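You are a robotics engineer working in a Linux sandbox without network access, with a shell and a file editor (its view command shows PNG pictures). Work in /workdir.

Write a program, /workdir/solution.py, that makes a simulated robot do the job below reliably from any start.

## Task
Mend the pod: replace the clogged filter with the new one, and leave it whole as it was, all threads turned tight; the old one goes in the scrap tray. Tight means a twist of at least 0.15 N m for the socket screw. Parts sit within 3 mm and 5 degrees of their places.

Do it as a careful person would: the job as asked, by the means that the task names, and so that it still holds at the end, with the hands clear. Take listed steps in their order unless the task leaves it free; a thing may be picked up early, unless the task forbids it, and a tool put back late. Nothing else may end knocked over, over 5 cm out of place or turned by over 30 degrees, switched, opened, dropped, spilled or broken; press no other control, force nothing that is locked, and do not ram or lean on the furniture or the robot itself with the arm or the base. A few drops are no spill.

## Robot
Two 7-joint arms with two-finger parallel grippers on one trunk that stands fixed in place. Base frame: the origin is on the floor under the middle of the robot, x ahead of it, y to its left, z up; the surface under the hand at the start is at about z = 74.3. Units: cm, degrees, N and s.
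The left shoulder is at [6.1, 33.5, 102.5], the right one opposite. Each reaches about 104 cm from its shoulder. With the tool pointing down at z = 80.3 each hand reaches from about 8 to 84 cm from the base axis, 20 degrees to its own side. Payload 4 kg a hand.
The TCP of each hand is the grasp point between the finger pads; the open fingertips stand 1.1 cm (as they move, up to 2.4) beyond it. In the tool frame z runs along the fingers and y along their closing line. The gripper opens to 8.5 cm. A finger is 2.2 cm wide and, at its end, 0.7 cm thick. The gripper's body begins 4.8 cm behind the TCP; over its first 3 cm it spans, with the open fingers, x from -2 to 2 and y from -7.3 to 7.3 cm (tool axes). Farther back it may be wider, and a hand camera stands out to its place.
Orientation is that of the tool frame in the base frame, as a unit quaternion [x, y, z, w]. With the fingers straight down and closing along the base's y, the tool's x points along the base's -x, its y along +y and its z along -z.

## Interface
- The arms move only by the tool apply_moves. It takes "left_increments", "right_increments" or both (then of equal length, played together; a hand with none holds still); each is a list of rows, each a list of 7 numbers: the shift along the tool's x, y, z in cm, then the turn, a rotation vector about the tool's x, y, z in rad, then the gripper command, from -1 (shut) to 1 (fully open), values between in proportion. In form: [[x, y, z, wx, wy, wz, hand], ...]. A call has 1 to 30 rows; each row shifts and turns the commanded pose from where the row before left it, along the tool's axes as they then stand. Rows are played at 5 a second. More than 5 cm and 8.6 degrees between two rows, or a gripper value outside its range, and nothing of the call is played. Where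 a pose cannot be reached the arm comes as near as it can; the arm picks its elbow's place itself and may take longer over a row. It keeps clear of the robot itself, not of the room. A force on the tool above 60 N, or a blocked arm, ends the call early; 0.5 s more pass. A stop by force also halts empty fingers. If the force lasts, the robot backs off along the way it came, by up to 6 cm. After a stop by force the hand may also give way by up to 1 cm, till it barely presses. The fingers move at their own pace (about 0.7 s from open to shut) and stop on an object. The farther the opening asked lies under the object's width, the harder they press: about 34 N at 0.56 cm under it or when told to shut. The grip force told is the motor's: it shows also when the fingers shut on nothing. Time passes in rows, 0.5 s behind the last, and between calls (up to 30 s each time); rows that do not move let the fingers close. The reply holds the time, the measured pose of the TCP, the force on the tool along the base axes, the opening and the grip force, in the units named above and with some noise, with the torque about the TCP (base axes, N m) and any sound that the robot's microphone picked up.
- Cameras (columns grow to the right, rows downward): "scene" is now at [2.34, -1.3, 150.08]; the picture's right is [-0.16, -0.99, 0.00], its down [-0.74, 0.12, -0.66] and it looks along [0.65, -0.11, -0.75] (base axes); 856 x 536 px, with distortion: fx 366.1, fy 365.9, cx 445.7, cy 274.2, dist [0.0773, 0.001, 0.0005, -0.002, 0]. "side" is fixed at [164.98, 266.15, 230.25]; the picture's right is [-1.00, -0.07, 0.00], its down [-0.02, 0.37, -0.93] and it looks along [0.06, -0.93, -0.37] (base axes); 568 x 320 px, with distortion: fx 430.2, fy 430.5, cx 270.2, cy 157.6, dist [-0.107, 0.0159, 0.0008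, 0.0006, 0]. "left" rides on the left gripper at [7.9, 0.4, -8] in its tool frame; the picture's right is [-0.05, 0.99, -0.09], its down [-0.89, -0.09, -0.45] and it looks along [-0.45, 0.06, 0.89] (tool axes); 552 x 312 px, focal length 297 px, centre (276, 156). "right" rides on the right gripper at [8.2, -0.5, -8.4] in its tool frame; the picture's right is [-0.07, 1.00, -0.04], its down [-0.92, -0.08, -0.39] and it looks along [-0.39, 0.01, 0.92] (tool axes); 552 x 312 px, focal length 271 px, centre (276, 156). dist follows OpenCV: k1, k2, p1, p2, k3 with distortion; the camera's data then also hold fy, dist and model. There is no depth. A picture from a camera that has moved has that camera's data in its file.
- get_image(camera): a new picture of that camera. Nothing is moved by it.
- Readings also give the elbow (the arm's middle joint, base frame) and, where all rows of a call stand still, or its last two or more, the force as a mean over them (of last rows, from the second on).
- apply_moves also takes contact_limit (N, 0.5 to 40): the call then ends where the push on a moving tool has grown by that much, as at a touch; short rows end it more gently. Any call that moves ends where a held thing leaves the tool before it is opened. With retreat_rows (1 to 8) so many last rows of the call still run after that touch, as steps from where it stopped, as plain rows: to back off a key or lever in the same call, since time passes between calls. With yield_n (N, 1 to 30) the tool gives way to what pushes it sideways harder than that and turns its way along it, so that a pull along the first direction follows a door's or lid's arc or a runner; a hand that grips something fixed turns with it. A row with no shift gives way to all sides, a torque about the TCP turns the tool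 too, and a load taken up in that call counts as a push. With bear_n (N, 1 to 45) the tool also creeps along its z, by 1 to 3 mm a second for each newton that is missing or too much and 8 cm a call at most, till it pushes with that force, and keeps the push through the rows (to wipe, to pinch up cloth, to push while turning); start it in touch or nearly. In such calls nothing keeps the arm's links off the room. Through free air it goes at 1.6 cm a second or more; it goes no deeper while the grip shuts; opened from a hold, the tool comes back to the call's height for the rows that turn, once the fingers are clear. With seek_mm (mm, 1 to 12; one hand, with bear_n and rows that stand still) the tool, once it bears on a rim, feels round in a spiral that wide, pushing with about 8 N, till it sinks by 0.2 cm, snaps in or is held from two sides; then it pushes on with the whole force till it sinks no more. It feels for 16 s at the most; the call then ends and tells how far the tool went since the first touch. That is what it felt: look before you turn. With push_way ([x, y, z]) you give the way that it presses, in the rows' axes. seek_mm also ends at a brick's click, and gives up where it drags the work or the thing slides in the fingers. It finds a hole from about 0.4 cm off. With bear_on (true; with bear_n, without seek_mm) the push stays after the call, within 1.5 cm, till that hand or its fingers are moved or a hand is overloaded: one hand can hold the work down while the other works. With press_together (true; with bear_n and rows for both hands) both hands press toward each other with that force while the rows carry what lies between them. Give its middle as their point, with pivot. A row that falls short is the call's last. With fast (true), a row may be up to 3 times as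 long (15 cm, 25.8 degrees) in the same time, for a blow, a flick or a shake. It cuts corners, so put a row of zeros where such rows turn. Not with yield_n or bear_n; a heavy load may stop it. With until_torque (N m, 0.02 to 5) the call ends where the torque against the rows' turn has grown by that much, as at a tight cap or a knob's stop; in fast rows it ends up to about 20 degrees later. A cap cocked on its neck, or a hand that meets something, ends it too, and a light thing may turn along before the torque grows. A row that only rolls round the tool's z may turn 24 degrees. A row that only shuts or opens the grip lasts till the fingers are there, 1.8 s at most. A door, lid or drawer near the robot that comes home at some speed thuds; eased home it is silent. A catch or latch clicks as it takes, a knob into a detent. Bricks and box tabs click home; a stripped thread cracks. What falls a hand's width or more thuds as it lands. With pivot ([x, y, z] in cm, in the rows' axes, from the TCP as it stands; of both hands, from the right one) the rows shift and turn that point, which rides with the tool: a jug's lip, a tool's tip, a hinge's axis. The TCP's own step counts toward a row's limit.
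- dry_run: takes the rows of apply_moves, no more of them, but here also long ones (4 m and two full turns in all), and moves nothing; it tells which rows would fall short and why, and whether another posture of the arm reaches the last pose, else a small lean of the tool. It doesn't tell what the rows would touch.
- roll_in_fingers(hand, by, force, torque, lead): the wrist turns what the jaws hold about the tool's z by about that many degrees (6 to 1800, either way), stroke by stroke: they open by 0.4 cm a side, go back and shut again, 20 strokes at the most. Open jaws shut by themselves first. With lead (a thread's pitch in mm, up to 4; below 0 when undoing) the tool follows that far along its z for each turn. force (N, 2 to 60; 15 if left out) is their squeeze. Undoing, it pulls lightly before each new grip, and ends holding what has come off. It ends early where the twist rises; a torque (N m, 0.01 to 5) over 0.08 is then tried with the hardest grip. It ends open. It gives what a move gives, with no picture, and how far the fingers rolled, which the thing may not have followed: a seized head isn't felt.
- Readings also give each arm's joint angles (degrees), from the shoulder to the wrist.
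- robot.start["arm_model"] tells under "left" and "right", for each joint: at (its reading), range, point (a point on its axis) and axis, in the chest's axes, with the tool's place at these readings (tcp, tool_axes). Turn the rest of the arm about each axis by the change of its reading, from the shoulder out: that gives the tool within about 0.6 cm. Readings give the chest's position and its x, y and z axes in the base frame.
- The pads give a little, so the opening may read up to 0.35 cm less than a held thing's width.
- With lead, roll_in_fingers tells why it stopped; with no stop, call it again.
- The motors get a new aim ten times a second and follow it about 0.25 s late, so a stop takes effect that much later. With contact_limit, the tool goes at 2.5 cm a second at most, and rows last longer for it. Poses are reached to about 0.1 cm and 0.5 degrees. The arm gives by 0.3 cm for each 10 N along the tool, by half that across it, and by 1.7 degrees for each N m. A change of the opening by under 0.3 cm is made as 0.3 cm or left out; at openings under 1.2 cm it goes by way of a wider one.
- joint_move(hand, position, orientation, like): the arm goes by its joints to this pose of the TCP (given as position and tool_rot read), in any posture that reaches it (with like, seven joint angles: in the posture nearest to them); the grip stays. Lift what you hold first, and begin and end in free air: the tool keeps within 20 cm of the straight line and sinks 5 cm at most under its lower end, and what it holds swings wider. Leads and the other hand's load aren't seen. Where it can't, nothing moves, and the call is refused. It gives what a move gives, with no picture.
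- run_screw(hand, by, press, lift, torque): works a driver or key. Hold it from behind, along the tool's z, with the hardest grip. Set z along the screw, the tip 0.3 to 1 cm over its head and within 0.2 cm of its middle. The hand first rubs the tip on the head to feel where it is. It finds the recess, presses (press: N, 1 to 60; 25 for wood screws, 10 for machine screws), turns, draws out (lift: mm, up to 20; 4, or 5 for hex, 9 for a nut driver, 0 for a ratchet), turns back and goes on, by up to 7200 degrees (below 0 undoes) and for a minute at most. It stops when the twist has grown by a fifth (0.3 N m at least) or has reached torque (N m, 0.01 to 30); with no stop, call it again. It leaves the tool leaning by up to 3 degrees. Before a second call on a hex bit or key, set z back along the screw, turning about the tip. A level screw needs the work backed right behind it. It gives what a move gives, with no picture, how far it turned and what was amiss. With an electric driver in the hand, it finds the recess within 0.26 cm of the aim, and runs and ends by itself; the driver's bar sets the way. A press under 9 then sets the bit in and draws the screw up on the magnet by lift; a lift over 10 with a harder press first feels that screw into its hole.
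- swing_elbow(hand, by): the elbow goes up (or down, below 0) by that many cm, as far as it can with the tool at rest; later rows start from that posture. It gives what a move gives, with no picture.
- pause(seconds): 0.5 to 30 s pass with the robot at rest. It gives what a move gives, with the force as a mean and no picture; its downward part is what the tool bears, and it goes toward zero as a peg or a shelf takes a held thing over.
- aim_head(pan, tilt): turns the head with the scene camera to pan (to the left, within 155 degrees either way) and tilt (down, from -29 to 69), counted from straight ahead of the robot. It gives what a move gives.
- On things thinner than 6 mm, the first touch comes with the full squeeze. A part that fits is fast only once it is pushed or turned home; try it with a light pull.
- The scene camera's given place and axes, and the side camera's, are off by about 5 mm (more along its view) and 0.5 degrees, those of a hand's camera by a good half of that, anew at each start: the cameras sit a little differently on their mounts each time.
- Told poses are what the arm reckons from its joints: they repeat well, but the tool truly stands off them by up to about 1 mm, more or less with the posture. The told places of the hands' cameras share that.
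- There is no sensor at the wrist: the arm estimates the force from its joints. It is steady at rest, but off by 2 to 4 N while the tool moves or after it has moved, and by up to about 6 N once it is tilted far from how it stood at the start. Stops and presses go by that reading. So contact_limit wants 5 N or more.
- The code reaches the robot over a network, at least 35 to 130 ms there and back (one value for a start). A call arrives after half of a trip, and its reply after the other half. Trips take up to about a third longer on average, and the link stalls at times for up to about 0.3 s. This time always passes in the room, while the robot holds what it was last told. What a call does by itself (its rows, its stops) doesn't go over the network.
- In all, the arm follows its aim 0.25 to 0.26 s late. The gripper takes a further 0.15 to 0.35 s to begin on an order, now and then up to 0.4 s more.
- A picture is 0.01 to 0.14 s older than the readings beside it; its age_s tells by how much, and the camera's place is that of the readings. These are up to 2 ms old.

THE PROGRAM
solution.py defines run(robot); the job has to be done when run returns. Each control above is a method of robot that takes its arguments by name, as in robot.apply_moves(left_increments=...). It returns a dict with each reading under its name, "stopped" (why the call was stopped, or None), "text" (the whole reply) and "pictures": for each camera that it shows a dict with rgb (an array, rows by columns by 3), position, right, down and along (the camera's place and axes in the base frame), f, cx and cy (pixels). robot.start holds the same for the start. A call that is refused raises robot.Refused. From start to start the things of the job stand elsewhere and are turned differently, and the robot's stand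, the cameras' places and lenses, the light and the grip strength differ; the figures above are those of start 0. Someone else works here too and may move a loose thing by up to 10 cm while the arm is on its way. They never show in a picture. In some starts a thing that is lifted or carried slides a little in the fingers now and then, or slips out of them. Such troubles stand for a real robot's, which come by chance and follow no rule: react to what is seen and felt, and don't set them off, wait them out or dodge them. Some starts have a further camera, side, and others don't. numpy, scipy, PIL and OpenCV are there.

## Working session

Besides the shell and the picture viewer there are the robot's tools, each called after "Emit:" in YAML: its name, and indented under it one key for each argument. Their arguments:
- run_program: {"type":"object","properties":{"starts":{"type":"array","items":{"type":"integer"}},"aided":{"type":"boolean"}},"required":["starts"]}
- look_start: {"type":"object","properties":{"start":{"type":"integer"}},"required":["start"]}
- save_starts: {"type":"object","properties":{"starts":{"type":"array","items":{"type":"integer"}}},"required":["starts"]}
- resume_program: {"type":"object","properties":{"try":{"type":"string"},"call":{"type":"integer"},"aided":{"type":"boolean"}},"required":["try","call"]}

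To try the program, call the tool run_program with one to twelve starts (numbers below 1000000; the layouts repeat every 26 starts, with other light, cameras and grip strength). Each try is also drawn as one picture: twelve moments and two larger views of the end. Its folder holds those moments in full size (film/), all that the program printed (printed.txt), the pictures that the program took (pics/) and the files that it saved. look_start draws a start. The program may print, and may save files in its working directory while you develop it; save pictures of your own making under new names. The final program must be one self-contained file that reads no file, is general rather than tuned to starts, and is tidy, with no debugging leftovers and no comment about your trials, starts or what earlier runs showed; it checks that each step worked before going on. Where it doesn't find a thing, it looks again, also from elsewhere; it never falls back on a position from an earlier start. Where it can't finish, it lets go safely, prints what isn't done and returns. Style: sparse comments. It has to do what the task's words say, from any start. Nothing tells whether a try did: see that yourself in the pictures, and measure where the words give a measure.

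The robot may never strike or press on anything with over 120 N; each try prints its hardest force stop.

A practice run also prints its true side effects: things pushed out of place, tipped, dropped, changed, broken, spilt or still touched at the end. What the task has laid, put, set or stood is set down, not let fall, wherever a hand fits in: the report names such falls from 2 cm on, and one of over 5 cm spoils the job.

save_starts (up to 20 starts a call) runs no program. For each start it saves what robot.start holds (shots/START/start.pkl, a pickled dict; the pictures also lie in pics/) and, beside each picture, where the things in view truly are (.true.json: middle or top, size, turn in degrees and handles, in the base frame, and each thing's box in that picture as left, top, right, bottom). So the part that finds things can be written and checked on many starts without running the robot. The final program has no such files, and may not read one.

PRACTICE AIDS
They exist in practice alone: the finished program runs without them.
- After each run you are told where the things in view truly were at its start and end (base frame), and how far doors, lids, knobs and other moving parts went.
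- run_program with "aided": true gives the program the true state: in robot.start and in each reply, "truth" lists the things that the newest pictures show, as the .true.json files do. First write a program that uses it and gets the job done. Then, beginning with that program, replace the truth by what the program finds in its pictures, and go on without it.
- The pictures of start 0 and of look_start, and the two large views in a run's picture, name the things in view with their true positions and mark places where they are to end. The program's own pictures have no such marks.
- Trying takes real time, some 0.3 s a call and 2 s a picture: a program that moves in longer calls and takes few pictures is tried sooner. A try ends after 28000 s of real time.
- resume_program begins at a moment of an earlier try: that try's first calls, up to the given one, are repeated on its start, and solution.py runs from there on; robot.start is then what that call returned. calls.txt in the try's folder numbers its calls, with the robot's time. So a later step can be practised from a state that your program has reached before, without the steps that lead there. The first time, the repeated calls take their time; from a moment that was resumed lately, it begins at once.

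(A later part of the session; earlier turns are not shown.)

```bash
cd /workdir && cat src/c_things.py src/d_arm.py
```

```text
from b_vision import *
# ---------------------------------------------------------------- the gripper and the things of the job

SCREW_Y, SHANK, SCREW_TOP, SOCKET, LEAD, THREAD = 6.32, 1.3, 2.1, 0.5, 0.125, 0.5  # THREAD is the engaged length
FILTER_SEAT, PLATE_SEAT, VALVE_SEAT, FLANGE, POD_TOP = 4.6, 6.2, 7.1, 0.8, 9.45
RACK_HOLES, KEY_FLOOR, SCREW_FLOOR, RACK_TOP, TRAY_FLOOR = (4.5, -1.0, -5.0), 0.6, 4.1, 5.0, 0.4
WIDE = 8.5


def tips(width):
    """How far the fingertips stand beyond the TCP at this opening."""
    return np.sqrt(5.7 ** 2 - (width / 2 - 0.55) ** 2) - 3.25


def mirrored(points):
    return np.array([(side * x, y, z) for x, y, z in points for side in (-1, 1)])


@cache
def gripper(width):
    tip, inner = tips(width), width / 2
    pad = mirrored((1.12, y, tip - back) for back, thickness in ((0, 0.8), (1, 1.3), (3.7, 1.8))
                   for y in (inner, inner + thickness))
    links = mirrored((2, y, z) for z, thickness in ((tip - 3.7, 1.8), (tip - 4.5, 3.2), (-4.8, 5.2 - inner / 2))
                     for y in (inner, inner + thickness))
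    body = [block(2, 7.3, -7.8, -4.8), block(4, 4.6, -31, -7.8), block(3.5, 3, -12.5, -7.5) + 7.5 * X]
    return Shape([part * [1, side, 1] for part in (pad, links) for side in (-1, 1)] + body, spacing=0.8)


@cache
def fingers(width):
    return Shape(gripper(width).solids[:4], spacing=5)


PAD_OUTLINE = (1.093, -2.662), (1.093, 0.652), (0.964, 0.953), (0.663, 1.082)
OPEN_PADS = Shape([mirrored((x, side * y, z) for x, z in PAD_OUTLINE for y in layer)
                   for layer in ((4.287, 4.439), (4.439, 4.957)) for side in (-1, 1)], spacing=0.2)

FOOT = block(4.15, 12.95, 0, 1.95)
CLOSED_POD = Shape([block(2.585, 7.61, 1.95, 7.0), block(2.555, 4.76, 7.0, POD_TOP), FOOT])
BODY = Shape([block(2.59, 7.61, 1.95, PLATE_SEAT), FOOT] + [drum(0.58, PLATE_SEAT, 7.35, y, 12) for y in (-3.41, 3.41)],
             [circle(d, PLATE_SEAT, y, 16) for d in (1.3, 0.77) for y in (-SCREW_Y, SCREW_Y)])
PLATE = Shape([block(2.585, 7.61, 0, FLANGE), block(2.555, 4.76, FLANGE, 3.25)], spacing=0.4)
SCREW = Shape([drum(1.3, SHANK, SCREW_TOP, sides=16), np.r_[circle(0.5, 0, sides=12), drum(0.76, 0.2, SHANK, sides=12)]],
              [circle(0.77, SCREW_TOP, sides=12)], 0.14)
FILTER = Shape([np.r_[drum(3.0, 2.28, 2.86), circle(2.72, 3.0)], drum(2.9, 0.4, 2.28),
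                np.r_[circle(2.72, 0), drum(3.0, 0.14, 0.4)]], [circle(1.66, 3.0)], 0.4)
VALVE = Shape([np.r_[drum(2.29, 0.55, 1.37), circle(2.0, 1.51)], np.r_[circle(1.2, 0), drum(1.5, 0.15, 0.7)],
               np.r_[drum(0.58, 1.3, 2.6, sides=12), circle(0.3, 2.78, sides=12)]], spacing=0.25)
HANDLE_SECTION = [(a * y, b * z) for y, z in ((1.1, 0.71), (0.71, 1.1)) for a in (-1, 1) for b in (-1, 1)]
KEY = Shape([mirrored((x, k * y, 10.3 + k * z) for x, k in ((3.42, 1), (3.81, 0.65)) for y, z in HANDLE_SECTION),
             drum(0.66, 0, 9.2, sides=12)], spacing=0.3)
RACK = Shape([block(2.5, 7.0, 0, RACK_TOP)], [circle(0.82, RACK_TOP, y, 12) for y in RACK_HOLES])


@dataclass(eq=False)
class Grip:
    pose: np.ndarray  # of the tool in the thing's frame
    width: float
    opening: float
    squeeze: float


def downward(yaw=0.0, pitch=0.0):
    return turn(Z * yaw) @ turn(Y * -pitch) @ turn(X * 180)


def pinches(frame, depth, width, pitches, corners=(0.0,), yaws=(0,), squeeze=None):
    """Grips on the frame's origin, this far behind the fingertips and, when pitched, nearer a corner of the pads."""
    slants = {(side * pitch, side * corner * min(pitch / 25, 1))
              for pitch, corner, side in product(pitches, corners, (-1, 1))}
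    return [Grip(frame @ downward(yaw, pitch) @ shift(x=corner, z=depth - tips(width)),
                 width, min(width + 1.6, WIDE), width - 0.55 if squeeze is None else squeeze)
            for yaw in yaws for pitch, corner in sorted(slants)]


def tipped(tilt, spin=0.0):
    """The attitude of a thing whose top leans toward the robot."""
    return turn(Y * -tilt) @ turn(Z * spin)


class Thing:
    """A part with its tint, the ways to hold it and to lay it down, and where it is (None while not known).

    A tumble is an attitude in which it can be let go on the table, and the one into which it then tips.
    """

    def __init__(self, name, shape, tint, grips=(), lying=(), tumbles=()):
        self.name, self.shape, self.tint, self.grips = name, shape, tint, grips
        self.is_round = shape in (SCREW, FILTER, VALVE)
        self.rests = [np.eye(4), *map(self.resting, lying)]
        self.tumbles = [(self.resting(before), self.resting(after)) for before, after in tumbles]
        self.pose = self.last_seen = self.berth = None
        self.seats = []

    def resting(self, attitude):
        corners = carry(attitude, self.shape.corners)
        return shift(*-(corners.min(0) + corners.max(0))[:2] / 2, -corners[:, 2].min()) @ attitude

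    def spins(self, pose):
        return self.is_round and abs(pose[2, 2]) > 0.9

    def turned(self, places):
        """The (cost, pose) places, and those that look the same by a spin."""
        return [(cost, pose @ turn(Z * spin)) for cost, pose in places for spin in (AROUND if self.is_round else [0])]

    def near_seat(self, point):
        return any(norm((place_of(seat) - point)[:2]) < 2.5 for seat in self.seats)

    def lose(self):
        if self.pose is not None:
            self.last_seen, self.pose = self.pose, None

    def found_at(self, pose):
        """Of the poses that look alike, takes the one with y level if the thing is round, or else the least turned."""
        was = np.eye(4) if self.last_seen is None else self.last_seen
        if self.is_round:
            self.pose = pose @ turn(Z * np.degrees(np.arctan2(pose[2, 1], pose[2, 0] + 1e-9)))
        else:
            self.pose = min(pose, pose @ turn(Z * 180), key=lambda twin: norm(turn_of(inv(was) @ twin)))


# A tint is about 1 for the usual colour of a thing, and 0 for that of the table.

def green(red, blue, light):
    return -red / 0.4


def grey_green(red, blue, light):
    return -red / 0.22 * (light < 0.1)


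def scarlet(red, blue, light):
    return red / 0.58 * (blue > -0.3)


def white(red, blue, light):
    return (blue - red) / 0.2 * (red > -0.24) * (light > -0.8)


def yellow(red, blue, light):
    return -blue / 0.7


def brown(red, blue, light):
    return (red - blue) / 0.3 * (red > 0) * (red < 0.45)


def steel(red, blue, light):
    return (blue - red) / 0.2 * (red > -0.22) * (blue > 0)


def is_table(red, blue, light):
    return (abs(red) < 0.08) & (blue < 0.08) & (blue > -0.25) & (light > -0.5)


AROUND, ALONG, ACROSS, LEANS = range(0, 360, 30), (0, 180), (90, -90), (0, 12, 24, 36)
FILTER_GRIPS = (pinches(shift(z=2.5), 0.6, 3.0, LEANS, [0.5])
                + pinches(shift(z=1.6), 0.6, 3.0, range(45, 181, 15))
                + pinches(shift(z=1.5) @ turn(Y * 90), 0.4, 3.0, (0, 15), yaws=ACROSS))
VALVE_GRIPS = (pinches(shift(z=1.35), 0.6, 2.3, LEANS, [0.5])
               + pinches(shift(z=1.1), 0.5, 2.3, range(48, 170, 14), [-0.5, 0, 0.5])
               + pinches(shift(z=2.3), 0.5, 0.58, range(0, 61, 12), [0.7]))
SCREW_GRIPS = (pinches(shift(z=1.7), 0.42, 1.3, range(0, 60, 8), [0, 0.25, 0.45, 0.65])
               + pinches(shift(z=1.7), 0.4, 1.3, range(30, 130, 12), [-0.7, 0, 0.7])
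               + pinches(shift(z=0.5), 0.5, 0.8, (150, 160, 170, 180))
               + pinches(shift(z=1.05) @ turn(Y * 76), 0.3, 2.15, LEANS, [0.8], ACROSS))
PLATE_GRIPS = (pinches(shift(z=2.0), 1.3, 5.2, LEANS, yaws=ACROSS)
               + pinches(shift(z=1.2) @ turn(X * 180), 1.3, 5.2, LEANS, yaws=ACROSS))
DRIVING_GRIPS = pinches(shift(z=10.3), 2.1, 2.2, LEANS + (44,), yaws=ALONG, squeeze=0.0)
KEY_GRIPS = (DRIVING_GRIPS + pinches(shift(z=10.3), 0.3, 7.6, range(11, 140, 15), yaws=ACROSS, squeeze=0.0)
             + pinches(shift(z=5.5), 0.6, 0.62, range(120, 181, 15), yaws=ALONG + ACROSS, squeeze=0.0))
for way in (-1, 1):
    PLATE_GRIPS += pinches(shift(2.4 * way, 0, 1.63) @ turn(Y * 90 * way), 1.3, 3.25, LEANS, yaws=ACROSS)
    PLATE_GRIPS += pinches(shift(0, 4.1 * way, 1.0) @ turn(X * -124 * way), 1.0, 5.2, [0], yaws=ACROSS, squeeze=0.0)
    for end in (-2.2, 2.2):
        KEY_GRIPS += pinches(shift(end, 0, 10.3) @ turn(X * 90 * way), 0.5, 2.2, LEANS, [0.3], ALONG, squeeze=0.0)
from c_things import *
# ---------------------------------------------------------------- the arms

class Mishap(Exception):
    """A step did not work and may be tried again."""


class Resistance(Mishap):
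    """The hand met something on a slow move."""


class Fast(Mishap):
    """A thing could not be lifted."""


class Stuck(Exception):
    """The job cannot go on."""


HOME, STRAIGHT = (-30, 5, 0, 88, 0, 87, 0), (0, 2, 0, 90, 0, 88, 0)
FLIP = turn(X * 180)


def sunflower(count, pitch=0.06):
    """Level offsets that cover a growing disc evenly, beginning in its middle."""
    k = np.arange(count)
    return pitch * np.sqrt(k)[:, None] * np.c_[np.cos(2.4 * k), np.sin(2.4 * k), 0 * k]


class Link:
    """The robot and its latest readings."""

    def __init__(self, robot):
        self.robot, self.reply = robot, robot.start

    def call(self, control, **arguments):
        self.reply = getattr(self.robot, control)(**arguments)

    def view(self, camera):
        return View(self.robot.get_image(camera=camera)["pictures"][camera])


class Arm:
    """Tracks the commanded pose (aim) of one hand, and the pose (hold) of what it holds in the tool's frame."""

    def __init__(self, link, side):
        self.link, self.side = link, side
        self.model = link.reply["arm_model"][side]
        self.chest = np.array(link.reply["chest position"], float)
        joints = np.array(self.model["point"], float)
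        shoulder = np.r_[joints[0, :2], joints[1, 2]]
        self.shoulder = self.chest + shoulder
        self.upper, self.fore = norm(joints[3] - shoulder), norm(joints[5] - joints[3])
        self.hand = norm(joints[5] - self.model["tcp"])
        self.reach = self.upper + self.fore - 1.2
        self.bias, self.mount = np.zeros(3), np.eye(4)
        self.aim, self.opening = self.pose, WIDE
        self.camera = inv(self.pose) @ View(link.reply["pictures"][side]).camera
        self.home = self.pose_at(HOME)
        self.held = self.grip = self.hold = self.seen_hold = None

    def read(self, name):
        return self.link.reply[f"{self.side}_{name}"]

    @property
    def pose(self):
        pose = shift(*(self.read("position") + self.bias))
        pose[:3, :3] = Rotation.from_quat(self.read("tool_rot")).as_matrix()
        return pose

    @property
    def width(self):
        return round(self.read("gripper_width"), 1)

    @property
    def pads(self):
        return self.pose @ shift(z=tips(self.width) - 1.2)

    def pose_at(self, angles):
        pose = shift(*self.model["tcp"])
        pose[:3, :3] = Rotation.from_matrix(np.transpose(self.model["tool_axes"])).as_matrix()
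        for i in reversed(range(7)):
            change = angles[i] - self.model["at"][i]
            pose = turn_about(self.model["point"][i], np.multiply(self.model["axis"][i], change)) @ pose
        return shift(*self.chest) @ pose

    def take_posture(self, angles):
        pose = self.pose_at(angles)
        self.link.call("joint_move", hand=self.side, position=place_of(pose).tolist(), like=list(angles),
                       orientation=Rotation.from_matrix(pose[:3, :3]).as_quat().tolist())
        self.aim = self.pose

    @property
    def drift(self):
        """How far the joints that roll the arm's links are from the rest posture."""
        return abs(np.subtract(self.read("joint angles"), HOME)[:5:2]).max()

    def unfold(self):
        """Rises and goes to the rest posture, in which all joints are well within their ranges."""
        self.play([shift(z=self.home[2, 3] - self.aim[2, 3]) @ self.aim])
        for detour in ([], [STRAIGHT], [(np.add(self.model["at"], STRAIGHT) / 2).tolist(), STRAIGHT]):
            try:
                for angles in detour + [HOME]:
                    self.take_posture(angles)
                return
            except self.link.robot.Refused:
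                note("posture refused")  #DEV
                continue
        self.move([self.home])

    def wrist(self, pose):
        return pose[:3, 3] - self.hand * pose[:3, 2] - self.shoulder

    def attitude(self, pose):
        """The tool's lean from straight down as a rotation vector, the arm's bearing, and the tool's twist from it."""
        x, y, z = pose[:3, 2]
        lean = np.array([y, -x, 0]) * np.degrees(np.arccos(min(1, max(-1, -z)))) / (np.hypot(x, y) + 1e-12)
        bearing = np.degrees(np.arctan2(*self.wrist(pose)[1::-1]))
        return lean, bearing, wrap(yaw_of(turn(-lean) @ pose @ FLIP) - bearing)

    def strain(self, pose):
        """How awkward the pose is for the arm with its elbow up; infinite where it is out of range."""
        wrist = self.wrist(pose)
        span = norm(wrist)
        if not 32 < span < self.reach or pose[2, 2] > -0.15:
            return np.inf
        lean, bearing, twist = self.attitude(pose)
        slope = (np.arcsin(wrist[2] / span)
                 - np.arccos((span ** 2 + self.fore ** 2 - self.upper ** 2) / (2 * span * self.fore)))
        forearm = np.r_[wrist[:2] / norm(wrist[:2]) * np.cos(slope), np.sin(slope)]
        bend = np.degrees(np.arccos(min(1, forearm @ pose[:3, 2])))
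        if abs(twist) > 150 or bend > 110:
            return np.inf
        return ((norm(lean) / 25) ** 2 + (twist / 120) ** 2 + (bearing / 50) ** 2
                + max(0, span - self.reach + 2.5) ** 2 / 4 + max(0, 25 - bend) ** 2 / 25)

    def play(self, poses, stride=4.0, swing=8.4, **options):
        """Leads the tool through the poses. Returns whether it ran without a stop."""
        rows = []
        for pose in poses:
            change = inv(self.aim) @ pose
            way, vector = place_of(change), turn_of(change)
            count = int(max(norm(way) / stride, norm(vector) / swing)) + 1
            rows += [[*(way / count @ turn(vector * k / count)[:3, :3]), *np.radians(vector / count),
                      2 * self.opening / WIDE - 1] for k in range(count)]
            self.aim = pose
        for first in range(0, len(rows), 30):
            options[f"{self.side}_increments"] = np.round(rows[first:first + 30], 7).tolist()
            self.link.call("apply_moves", **options)
            stopped = self.link.reply["stopped"] or ""
            cut_short = bool(stopped) or "out of reach" in self.link.reply["text"]
            trace(self, options)  #DEV
            if cut_short:
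                self.aim = self.pose
            if self.held:
                self.held.pose = self.pose @ self.hold
                if "left the tool" in stopped or self.width < self.grip.width - 0.45:
                    thing, self.held = self.held, None
                    thing.lose()
                    raise Mishap(f"the {thing.name} slipped out of the fingers")
            if cut_short:
                return False
        return True

    def move(self, poses, **options):
        """A move through free air, after which the reading tells something about the commanded pose."""
        whole = self.play(poses, **options)
        lag = step_of(inv(self.aim) @ self.pose)
        if not whole or norm(lag[:3]) > 0.7:
            raise Mishap(f"the {self.side} arm was stopped on its way")
        self.aim = self.aim @ nudge(lag / 2)

    def creep(self, pose, force=9):
        """A slow move that yields at a touch. A stop counts only if a light push meets something too."""
        for _ in range(4):
            if self.play([pose], stride=0.5, contact_limit=force):
                self.aim = self.aim @ nudge(step_of(inv(self.aim) @ self.pose) / 2)
                return
            before = self.pose
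            way = place_of(pose) - place_of(before)
            if norm(way) < 0.3:
                return
            self.play([shift(*way * min(1, 0.4 / norm(way))) @ before])
            if norm(place_of(self.pose) - place_of(before)) < 0.18:
                self.play([shift(*way * -0.3 / norm(way)) @ before])
                break
        raise Resistance(f"the {self.side} hand met resistance")

    def set_fingers(self, opening):
        self.opening = opening
        self.play([self.aim, self.aim])

    def feel(self, pose):
        """Lets the tool down until it bears, and lifts it again. Returns how far above the pose it bore."""
        for height in np.arange(0.5, -1.3, -0.25):
            self.play([shift(z=height) @ pose], stride=0.6)
            left = self.pose[2, 3] - pose[2, 3]
            if left - height > 0.3:
                self.play([shift(z=2.5) @ pose], stride=1)
                note("felt", left, self.read("contact_force"))  #DEV
                return left
        raise Mishap(f"the {self.side} hand did not touch the pod")

    def lower(self, goal, height, pecks=slice(1)):
        """Lets the tool down to goal in short steps from that height. Returns whether it got there.

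        Where it meets a rim it pecks around, most widely along the pads, where a held thing can have shifted.
        """
        likely = sorted(sunflower(200, 0.075), key=lambda offset: np.hypot(norm(offset), 1.5 * offset @ goal[:3, 1]))
        self.creep(shift(z=height) @ goal)
        for offset in likely[pecks]:
            self.play([shift(*offset + height * Z) @ goal])
            left = height
            while left - height < 0.3:
                height = max(height - 0.45, -0.25)
                self.play([shift(*offset + height * Z) @ goal])
                left = self.pose[2, 3] - goal[2, 3]
                if left < 0.22 and height < -0.1:
                    return True
            note("rim", left, offset)  #DEV
            height = left + 0.15
            self.play([shift(*offset + (height + 0.2) * Z) @ goal])
        return False

    def view(self):
        view = self.link.view(self.side)
        view.camera = shift(*self.bias) @ view.camera @ self.mount
        view.hands = [(fingers(self.width), self.pose)]
        return view

    def calibrate(self, views):
        """Finds how the camera sits on its bracket from the open fingers in its pictures, and corrects those views."""
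        own = [copy(view) for view in views]
        for view in own:
            view.camera, view.screens = inv(view.hands[0][1]) @ view.camera, []
        offsets = np.concatenate([grid(1.1, 0.1) + z * Z for z in np.arange(-1.2, 1.3, 0.3)]) @ own[0].camera[:3, :3].T
        _, seen = max((view.slide(OPEN_PADS, np.eye(4), offsets, 1) for view in own), key=lambda found: found[0])
        seen = fit(own, OPEN_PADS, seen, (0.5, 0.5, 0.5, 0.3, 0.3, 0.3), own[0].camera, reach=4)
        note("calibrated", step_of(inv(own[0].camera) @ inv(seen) @ own[0].camera), [v.match(OPEN_PADS, seen) for v in own])  #DEV
        if max(view.match(OPEN_PADS, seen) for view in own) < 0.4:
            raise Mishap(f"the {self.side} camera does not show the fingers")
        correction = inv(own[0].camera) @ inv(seen) @ own[0].camera
        self.mount = self.mount @ correction
        for view in views:
            view.camera = view.camera @ correction
```

```bash
cd /workdir && cat src/e_bench.py
```

```text
from d_arm import *
# ---------------------------------------------------------------- what stands where

FAINT, SURE = 0.25, 0.42  # the edge matches from which a thing is worth a closer look, and counts as seen
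NOTHING = 0.0, None


def best_of(scored):
    return max(scored, key=lambda pair: pair[0], default=NOTHING)


def best_few(scored, count):
    return sorted(scored, key=lambda pair: -pair[0])[:count]


def likeness(view, tinted, shape, pose):
    """The edge match of a shape, or 0 where the picture does not have its colour."""
    core = carry(pose, shape.core)
    core = core[view.sees(core)]
    return view.match(shape, pose) * bool(len(core) and (sample(tinted, view.project(core)) > 0.3).mean() > 0.3)


def chart(points):
    return (points[..., :2] + (0, 80)) * 5


@cache
def attitudes(is_round):
    return [turn(Z * yaw) @ tipped(tilt, spin) for tilt in range(15, 180, 15)
            for yaw in np.arange(0, 360, 15 / np.sin(np.radians(tilt))) for spin in range(0, 1 if is_round else 180, 15)]


def let_down(views, relief, shape, attitude, spots, blur):
    """The best match, and its pose, of the shape over one of the spots, whose z tells its height over the relief."""
    pose = attitude @ shift(*-shape.middle)
    points = carry(pose, shape.corners[::len(shape.corners) // 40 + 1])
    points = np.r_[points, carry(pose, shape.points[::len(shape.points) // 40 + 1])]
    places = spots + (sample(relief, chart(spots[:, None] + points))[..., 0] - points[:, 2]).max(1)[:, None] * Z
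    centre = np.median(places, 0)
    scores = sum(view.scores(shape, shift(*centre) @ pose, places - centre, blur, 10000) for view in views)
    return scores.max(), shift(*places[scores.argmax()]) @ pose


class Bench:
    """The table and the things on it, as far as the pictures have shown them."""

    def __init__(self):
        self.table = 74.3  # the nominal height, until the pod has been measured
        self.pod = Thing("pod", CLOSED_POD, green)
        self.rack = Thing("rack", RACK, grey_green)
        self.leaflet = Thing("leaflet", None, white)
        self.tray = Thing("scrap tray", None, scarlet)
        self.key = Thing("hex key", KEY, yellow, KEY_GRIPS,
                         [tipped(tilt, spin) for tilt in (86, 135) for spin in ACROSS] + [tipped(180)])
        self.key.rests[0] = shift(z=KEY_FLOOR)
        self.plate = Thing("suction plate", PLATE, green, PLATE_GRIPS,
                           [tipped(90, spin) for spin in ALONG] + [tipped(180)],
                           [(tipped(42 if spin in ALONG else 67, spin), tipped(0, spin)) for spin in ALONG + ACROSS])
        self.valve = Thing("touch valve", VALVE, brown, VALVE_GRIPS, [tipped(49), tipped(90), tipped(125)])
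        self.old, self.new = (Thing(name, FILTER, tint, FILTER_GRIPS, [tipped(90), tipped(180)])
                              for name, tint in (("clogged filter", brown), ("new filter", white)))
        self.screws = [Thing("socket screw", SCREW, steel, SCREW_GRIPS, [tipped(76), tipped(180)],
                             [(tipped(125), tipped(76))]) for _ in range(2)]
        self.things = [self.pod, self.rack, self.leaflet, self.tray, self.key, self.plate, self.valve, self.old,
                       self.new, *self.screws]
        self.overview = self.bare = None

    def obstacles(self, but=None):
        return [(thing.shape, thing.pose) for thing in self.things if thing.pose is not None and thing is not but]

    def covers(self, points):
        """Whether the points lie in the work area around the pod."""
        if self.pod.pose is None:
            return within_reach(points)
        return within_reach(points) & (abs(carry(inv(self.pod.pose), points)[..., :2]) < (33, 52)).all(-1)

    def room(self, shape, pose, but=None):
        return min(gap(shape, pose, self.obstacles(but)), carry(pose, shape.corners)[:, 2].min() - self.table)

    def clearing(self, thing, pose):
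        """How far the thing has to rise from this pose to be free of all others."""
        return next((z for z in np.arange(0.4, 8, 0.2) if self.room(thing.shape, shift(z=z) @ pose, thing) > 0.3), 8)

    def register(self, view):
        """Shifts the view's camera so that the closed pod or the rack, whichever is under the key, shows where it is."""
        shape, pose = min((CLOSED_POD, self.pod.pose), (RACK, self.rack.pose),
                          key=lambda base: norm(place_of(base[1] - self.key.pose)))
        view.screens = view.hands + [(KEY, self.key.pose)]
        seen = fit([view], shape, pose, (0.2, 0.2, 0.03, 0, 0, 0), view.camera, 5)
        note("reg", view.match(shape, seen), place_of(seen - pose))  #DEV
        view.camera = pose @ inv(seen) @ view.camera
        view.screens = view.hands + self.obstacles(but=self.key)

    def tinted(self, view, thing):
        view.screens = view.hands + self.obstacles(but=thing)
        return thing.tint(*view.hues(self.table).transpose(2, 0, 1)).astype(np.float32)

    def settle(self, view, tinted, thing, pose, reach):
        """Fits a thing that rests on a level face. Returns how surely it is there, and its pose."""
        pose = fit([view], thing.shape, pose, (1, 1, 0, 0, 0, 0 if thing.spins(pose) else 8), reach=reach)
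        return likeness(view, tinted, thing.shape, pose), pose

    def follow(self, view, thing):
        """Looks for the thing close to where it should be and updates its pose. Returns whether it is there."""
        tinted = self.tinted(view, thing)
        if thing is self.key and tilt_of(thing.pose) < 10:
            pose = fit([view], KEY, thing.pose, (0.01, 0.01, 0, 1, 1, 8), reach=12)
            score = view.match(KEY, pose)
        else:
            slid = view.slide(thing.shape, thing.pose, grid(1.5, 1.5 / view.scale(thing.pose)), 1)[1]
            score, pose = best_of(self.settle(view, tinted, thing, guess, 5) for guess in (thing.pose, slid))
        note("follow", thing.name, score, step_of(inv(thing.pose) @ pose), show=(view, thing, pose))  #DEV
        is_there = score > (SURE if tilt_of(pose) < 10 else FAINT / 2)
        if is_there:
            thing.pose = pose
        return is_there

    def blobs(self, view, tinted):
        """The patches of tinted pixels that no known thing accounts for, each as its pixels."""
        mask = cv2.medianBlur(tinted.astype(np.uint8), 3)
        for shape, pose in view.screens:
            for solid in shape.solids:
                covered = view.silhouette(carry(pose, solid))
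                if (covered & tinted).sum() > 0.25 * covered.sum():
                    mask &= 1 - cv2.dilate(covered, np.ones((5, 5), np.uint8))
        pixels = np.argwhere(mask)[:, ::-1]
        mask[tuple(pixels[~self.covers(view.on_level(pixels, self.table))].T[::-1])] = 0
        _, labels, measures, _ = cv2.connectedComponentsWithStats(cv2.medianBlur(mask, 3))
        largest = 1 + np.argsort(-measures[1:, cv2.CC_STAT_AREA])[:10]
        return [np.argwhere(labels == label)[:, ::-1] for label in largest]

    def spot(self, view, thing):
        """The best match of the thing anywhere on the table in this picture, and its pose."""
        tinted, shape, found, middles = self.tinted(view, thing), thing.shape, [], []
        blobs = [blob for level in (0.6, 1.0, 0.35) for blob in self.blobs(view, tinted > level)]
        if thing is self.tray:
            return next(filter(None, (self.outline_tray(view, blob) for blob in blobs)), NOTHING)
        for blob in blobs:
            middle = blob.mean(0)
            size = shape.size * view.scale(shift(*view.on_level(middle, self.table + shape.middle[2] / 2)[0]))
            if not 0.02 < len(blob) / size ** 2 < 1 or any(norm(middle - other) < size / 10 for other in middles):
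                continue
            middles.append(middle)
            for rest in thing.rests:
                centre = view.on_level(middle, self.table + carry(rest, shape.middle)[2])[0]
                yaws = [0] if thing.spins(rest) else range(-90, 270 if thing.is_round else 90, 10)
                poses = [upright(centre, yaw) @ shift(*-carry(rest, shape.middle)) @ rest for yaw in yaws]
                offsets = grid(1 + shape.size / 8, shape.size / 40)
                guesses = best_few((view.slide(shape, pose, offsets, size / 80) for pose in poses), 3)
                found += [self.settle(view, tinted, thing, pose, 2 + size / 30) for _, pose in guesses]
        others = [] if thing in (self.key, self.rack) else self.obstacles(but=thing)
        found = [(score - 0.1 * (abs(pose[2, 2]) < 0.9), pose) for score, pose in found
                 if gap(shape, pose, others) > -0.3]
        note("spot", thing.name, len(middles), sorted({round(f[0], 2) for f in found})[-3:], show=(view, thing, best_of(found)[1]))  #DEV
        return best_of(found)

    def notice(self, view, thing):
        """Sets the thing's pose if the picture shows it. Returns whether it does."""
        score, pose = self.spot(view, thing)
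        if score > SURE:
            thing.found_at(pose)
        return score > SURE

    def relief(self, but):
        """The heights of all that a thing could lie on, as a chart."""
        heights = np.full((800, 600), self.table, np.float32)
        solids = [carry(pose, solid) for shape, pose in self.obstacles(but) if shape is not self.leaflet.shape
                  for solid in shape.solids]
        for corners in sorted(solids, key=lambda corners: corners[:, 2].max()):
            cv2.fillConvexPoly(heights, cv2.convexHull(chart(corners).round().astype(np.int32)), corners[:, 2].max())
        return cv2.erode(heights, np.ones((3, 3)))

    def admits(self, thing, pose, relief):
        """Whether the lost thing could be there: borne by something, not buried, and not where its twin is."""
        shape, corners = thing.shape, carry(pose, thing.shape.corners)
        heights, room = corners[:, 2] - sample(relief, chart(corners))[:, 0], self.room(shape, pose)
        twins = [(shape, other.pose) for other in self.things if other.shape is shape and other.pose is not None]
        return ((heights.min() < 0.5 or room < 0.4) and np.quantile(heights, 0.7) > 0.4
                and (room > -0.7 or thing.near_seat(carry(pose, shape.middle))) and gap(shape, pose, twins) > -0.2)

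    def locate(self, views, thing, point):
        """Finds the thing near a point in views from several sides, however it lies and on whatever."""
        shape, relief = thing.shape, self.relief(but=thing)
        tints, open_views = [self.tinted(view, thing) for view in views], []
        for view in views:
            view.discount_screens()
            open_views.append(copy(view))
            open_views[-1].screens = view.hands
        pixels = shape.size * views[0].scale(shift(*point))
        step = max(0.14, shape.size / 35)

        def guesses(attitudes, spots, count):
            blur = 0.5 + pixels / 70
            return best_few((let_down(open_views, relief, shape, each, spots, blur) for each in attitudes), count)

        def judged(pose, is_level):
            freedom = (1, 1, 0, 0, 0, 0 if thing.spins(pose) else 8) if is_level else (1, 1, 1, 8, 8, 8)
            pose = fit(views, shape, pose, freedom, shift(*carry(pose, shape.middle)), 2 + pixels / 25)
            if not self.admits(thing, pose, relief):
                return 0.0, pose
            scores = sorted(likeness(view, tinted, shape, pose) for view, tinted in zip(views, tints))
            return np.average(scores, weights=(0.4, 1, 1)) + 0.04 * is_level - 0.08 * (pose[2, 2] < -0.9), pose

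        spots = grid(12, step) + point * (1, 1, 0)
        tops = spots + (sample(relief, chart(spots.reshape(-1, int(len(spots) ** 0.5), 3))).reshape(-1, 1) + 1) * Z
        spread, shown = np.ones((int(pixels / 3), int(pixels / 3))), 0
        for view, tinted in zip(views, tints):
            columns, rows = view.project(tops).clip(0, view.size - 1).astype(int).T
            shown += cv2.dilate(cv2.medianBlur(tinted, 3), spread)[rows, columns] > 0.4
        spots = spots[shown > 1]
        tiles = np.unique((spots - point)[:, :2] // (2.5 + shape.size / 2), axis=0, return_inverse=True)[1].ravel()
        level = [turn(Z * yaw) @ turn(turn_of(rest)) for rest in thing.rests
                 for yaw in ([0] if thing.spins(rest) else range(0, 360 if thing.is_round else 180, 12))]
        rough = best_few((guess for tile in set(tiles) for guess in guesses(level, spots[tiles == tile], 3)), 15)
        starts = thing.seats + [thing.last_seen] * (thing.last_seen is not None) + [pose for _, pose in rough]
        found = [judged(pose, is_level) for pose in starts for is_level in (True, False)]
        places = []
        for _, pose in best_few((pair for pair in found if pair[0] > FAINT), 10) + rough:
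            middle = carry(pose, shape.middle) * (1, 1, 0)
            if best_of(found)[0] > 0.7 or len(places) == 3:
                break
            if all(norm(middle - place) > shape.size / 2 for place in places):
                places.append(middle)
                for sunk in (0, 0.5, 1.0) if thing.is_round and thing.near_seat(middle) else [0]:
                    askew = guesses(attitudes(thing.is_round), grid(shape.size / 4, step) + middle - sunk * Z, 12)
                    found += [judged(pose, False) for _, pose in askew]
        note("locate", thing.name, len(spots), len(places), sorted({round(f[0], 2) for f in found})[-4:], views=views, bench=self, point=point, show=(views[0], thing, best_of(found)[1]))  #DEV
        return best_of(found)

    def outline_tray(self, view, blob):
        hull = cv2.convexHull(blob.astype(np.int32))[:, 0]
        foot, rim = (view.on_level(hull, self.table + z)[:, :2].astype(np.float32) for z in (0.6, 2.9))
        area, outline = cv2.intersectConvexConvex(cv2.convexHull(foot), cv2.convexHull(rim))
        if area < 90:
            return None
        centre, sides, yaw = cv2.minAreaRect(outline)
        note("tray", centre, sides, yaw, area / np.prod(sides))  #DEV
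        if min(sides) < 9 or max(sides) > 16 or area < 0.85 * np.prod(sides):
            return None
        x, y = np.array(sides) / 2
        walls = [wall * [side, side, 1] for side in (-1, 1)
                 for wall in (block(0.15, y, 0, 3.1) + (x - 0.15) * X, block(x, 0.15, 0, 3.1) + (y - 0.15) * Y)]
        self.tray.shape = Shape([block(x, y, 0, TRAY_FLOOR)] + walls)
        return 1.0, upright((*centre, self.table), yaw)

    def survey(self, view):
        """Notes from a wide view where the table is bare and where the leaflet's board leans."""
        self.overview = view
        blobs = self.blobs(view, self.tinted(view, self.leaflet) > 0.45)
        self.bare = cv2.medianBlur(is_table(*view.hues(self.table).transpose(2, 0, 1)).astype(np.uint8), 5)
        feet = []
        for blob in blobs:
            lowest = blob[::-1][np.unique(blob[::-1, 0], return_index=True)[1]]
            spots = view.on_level(lowest, self.table)
            for yaw in np.arange(-40, 40, 0.5):
                frame = upright(place_of(self.pod.pose), yaw)
                behind, along = carry(inv(frame), spots).T[:2]
                lines = (abs(behind[:, None] - behind) < 0.4) & (behind > 5) & (behind < 30) & (abs(along) < 40)
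                line = lines[lines.sum(1).argmax()]
                if line.sum() > 15 * view.scale(frame):
                    feet.append((line.sum(), (frame @ shift(behind[line].mean()), along[line].min(), along[line].max())))
        if feet:
            self.leaflet.pose, *ends = best_of(feet)[1]
            self.leaflet.shape = Shape([np.array([(x, y, z) for x, z in ((0, 0), (19, 0), (17, 28)) for y in ends])])

    def free_places(self, thing, near, count=3):
        """Level poses on the bare table, near a point and apart from each other, with room for thing and fingers."""
        size, places = thing.shape.size, []
        room = Shape([drum(size, 0, 3)], spacing=2)
        spots = grid(60, 2) + (60, 0, self.table)
        for spot in sorted(spots[self.covers(spots)], key=lambda spot: norm(spot - near)):
            if len(places) < count and all(norm(spot - place_of(place)) > 9 for place in places):
                around = spot + np.concatenate([circle(k * (size + 5), 0) for k in (0.2, 0.4, 0.6, 0.8, 1)])
                bare = sample(self.bare, self.overview.project(around)).all()
                if bare and gap(room, shift(*spot), self.obstacles(but=thing)) > 4.5:
                    places.append(upright(spot, yaw_of(self.pod.pose)))
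        return places

    def stopovers(self, thing, near):
        """Costs and poses at which the thing can be left for a while, each with the pose in which it then rests."""
        berths = [] if thing.berth is None else [thing.berth @ turn(Z * yaw) for yaw in AROUND]
        yield from ((0, berth, berth) for berth in berths)
        rests = [(3, rest, rest) for rest in thing.rests[thing is self.key:]] + [(5, *pair) for pair in thing.tumbles]
        for place, (cost, before, after) in product(self.free_places(thing, near), rests):
            for yaw in [0] if thing.spins(before) else (0, 30, -30, 60, -60, 90, -90, 135, -135, 180):
                yield cost, place @ turn(Z * yaw) @ before, place @ turn(Z * yaw) @ after
```

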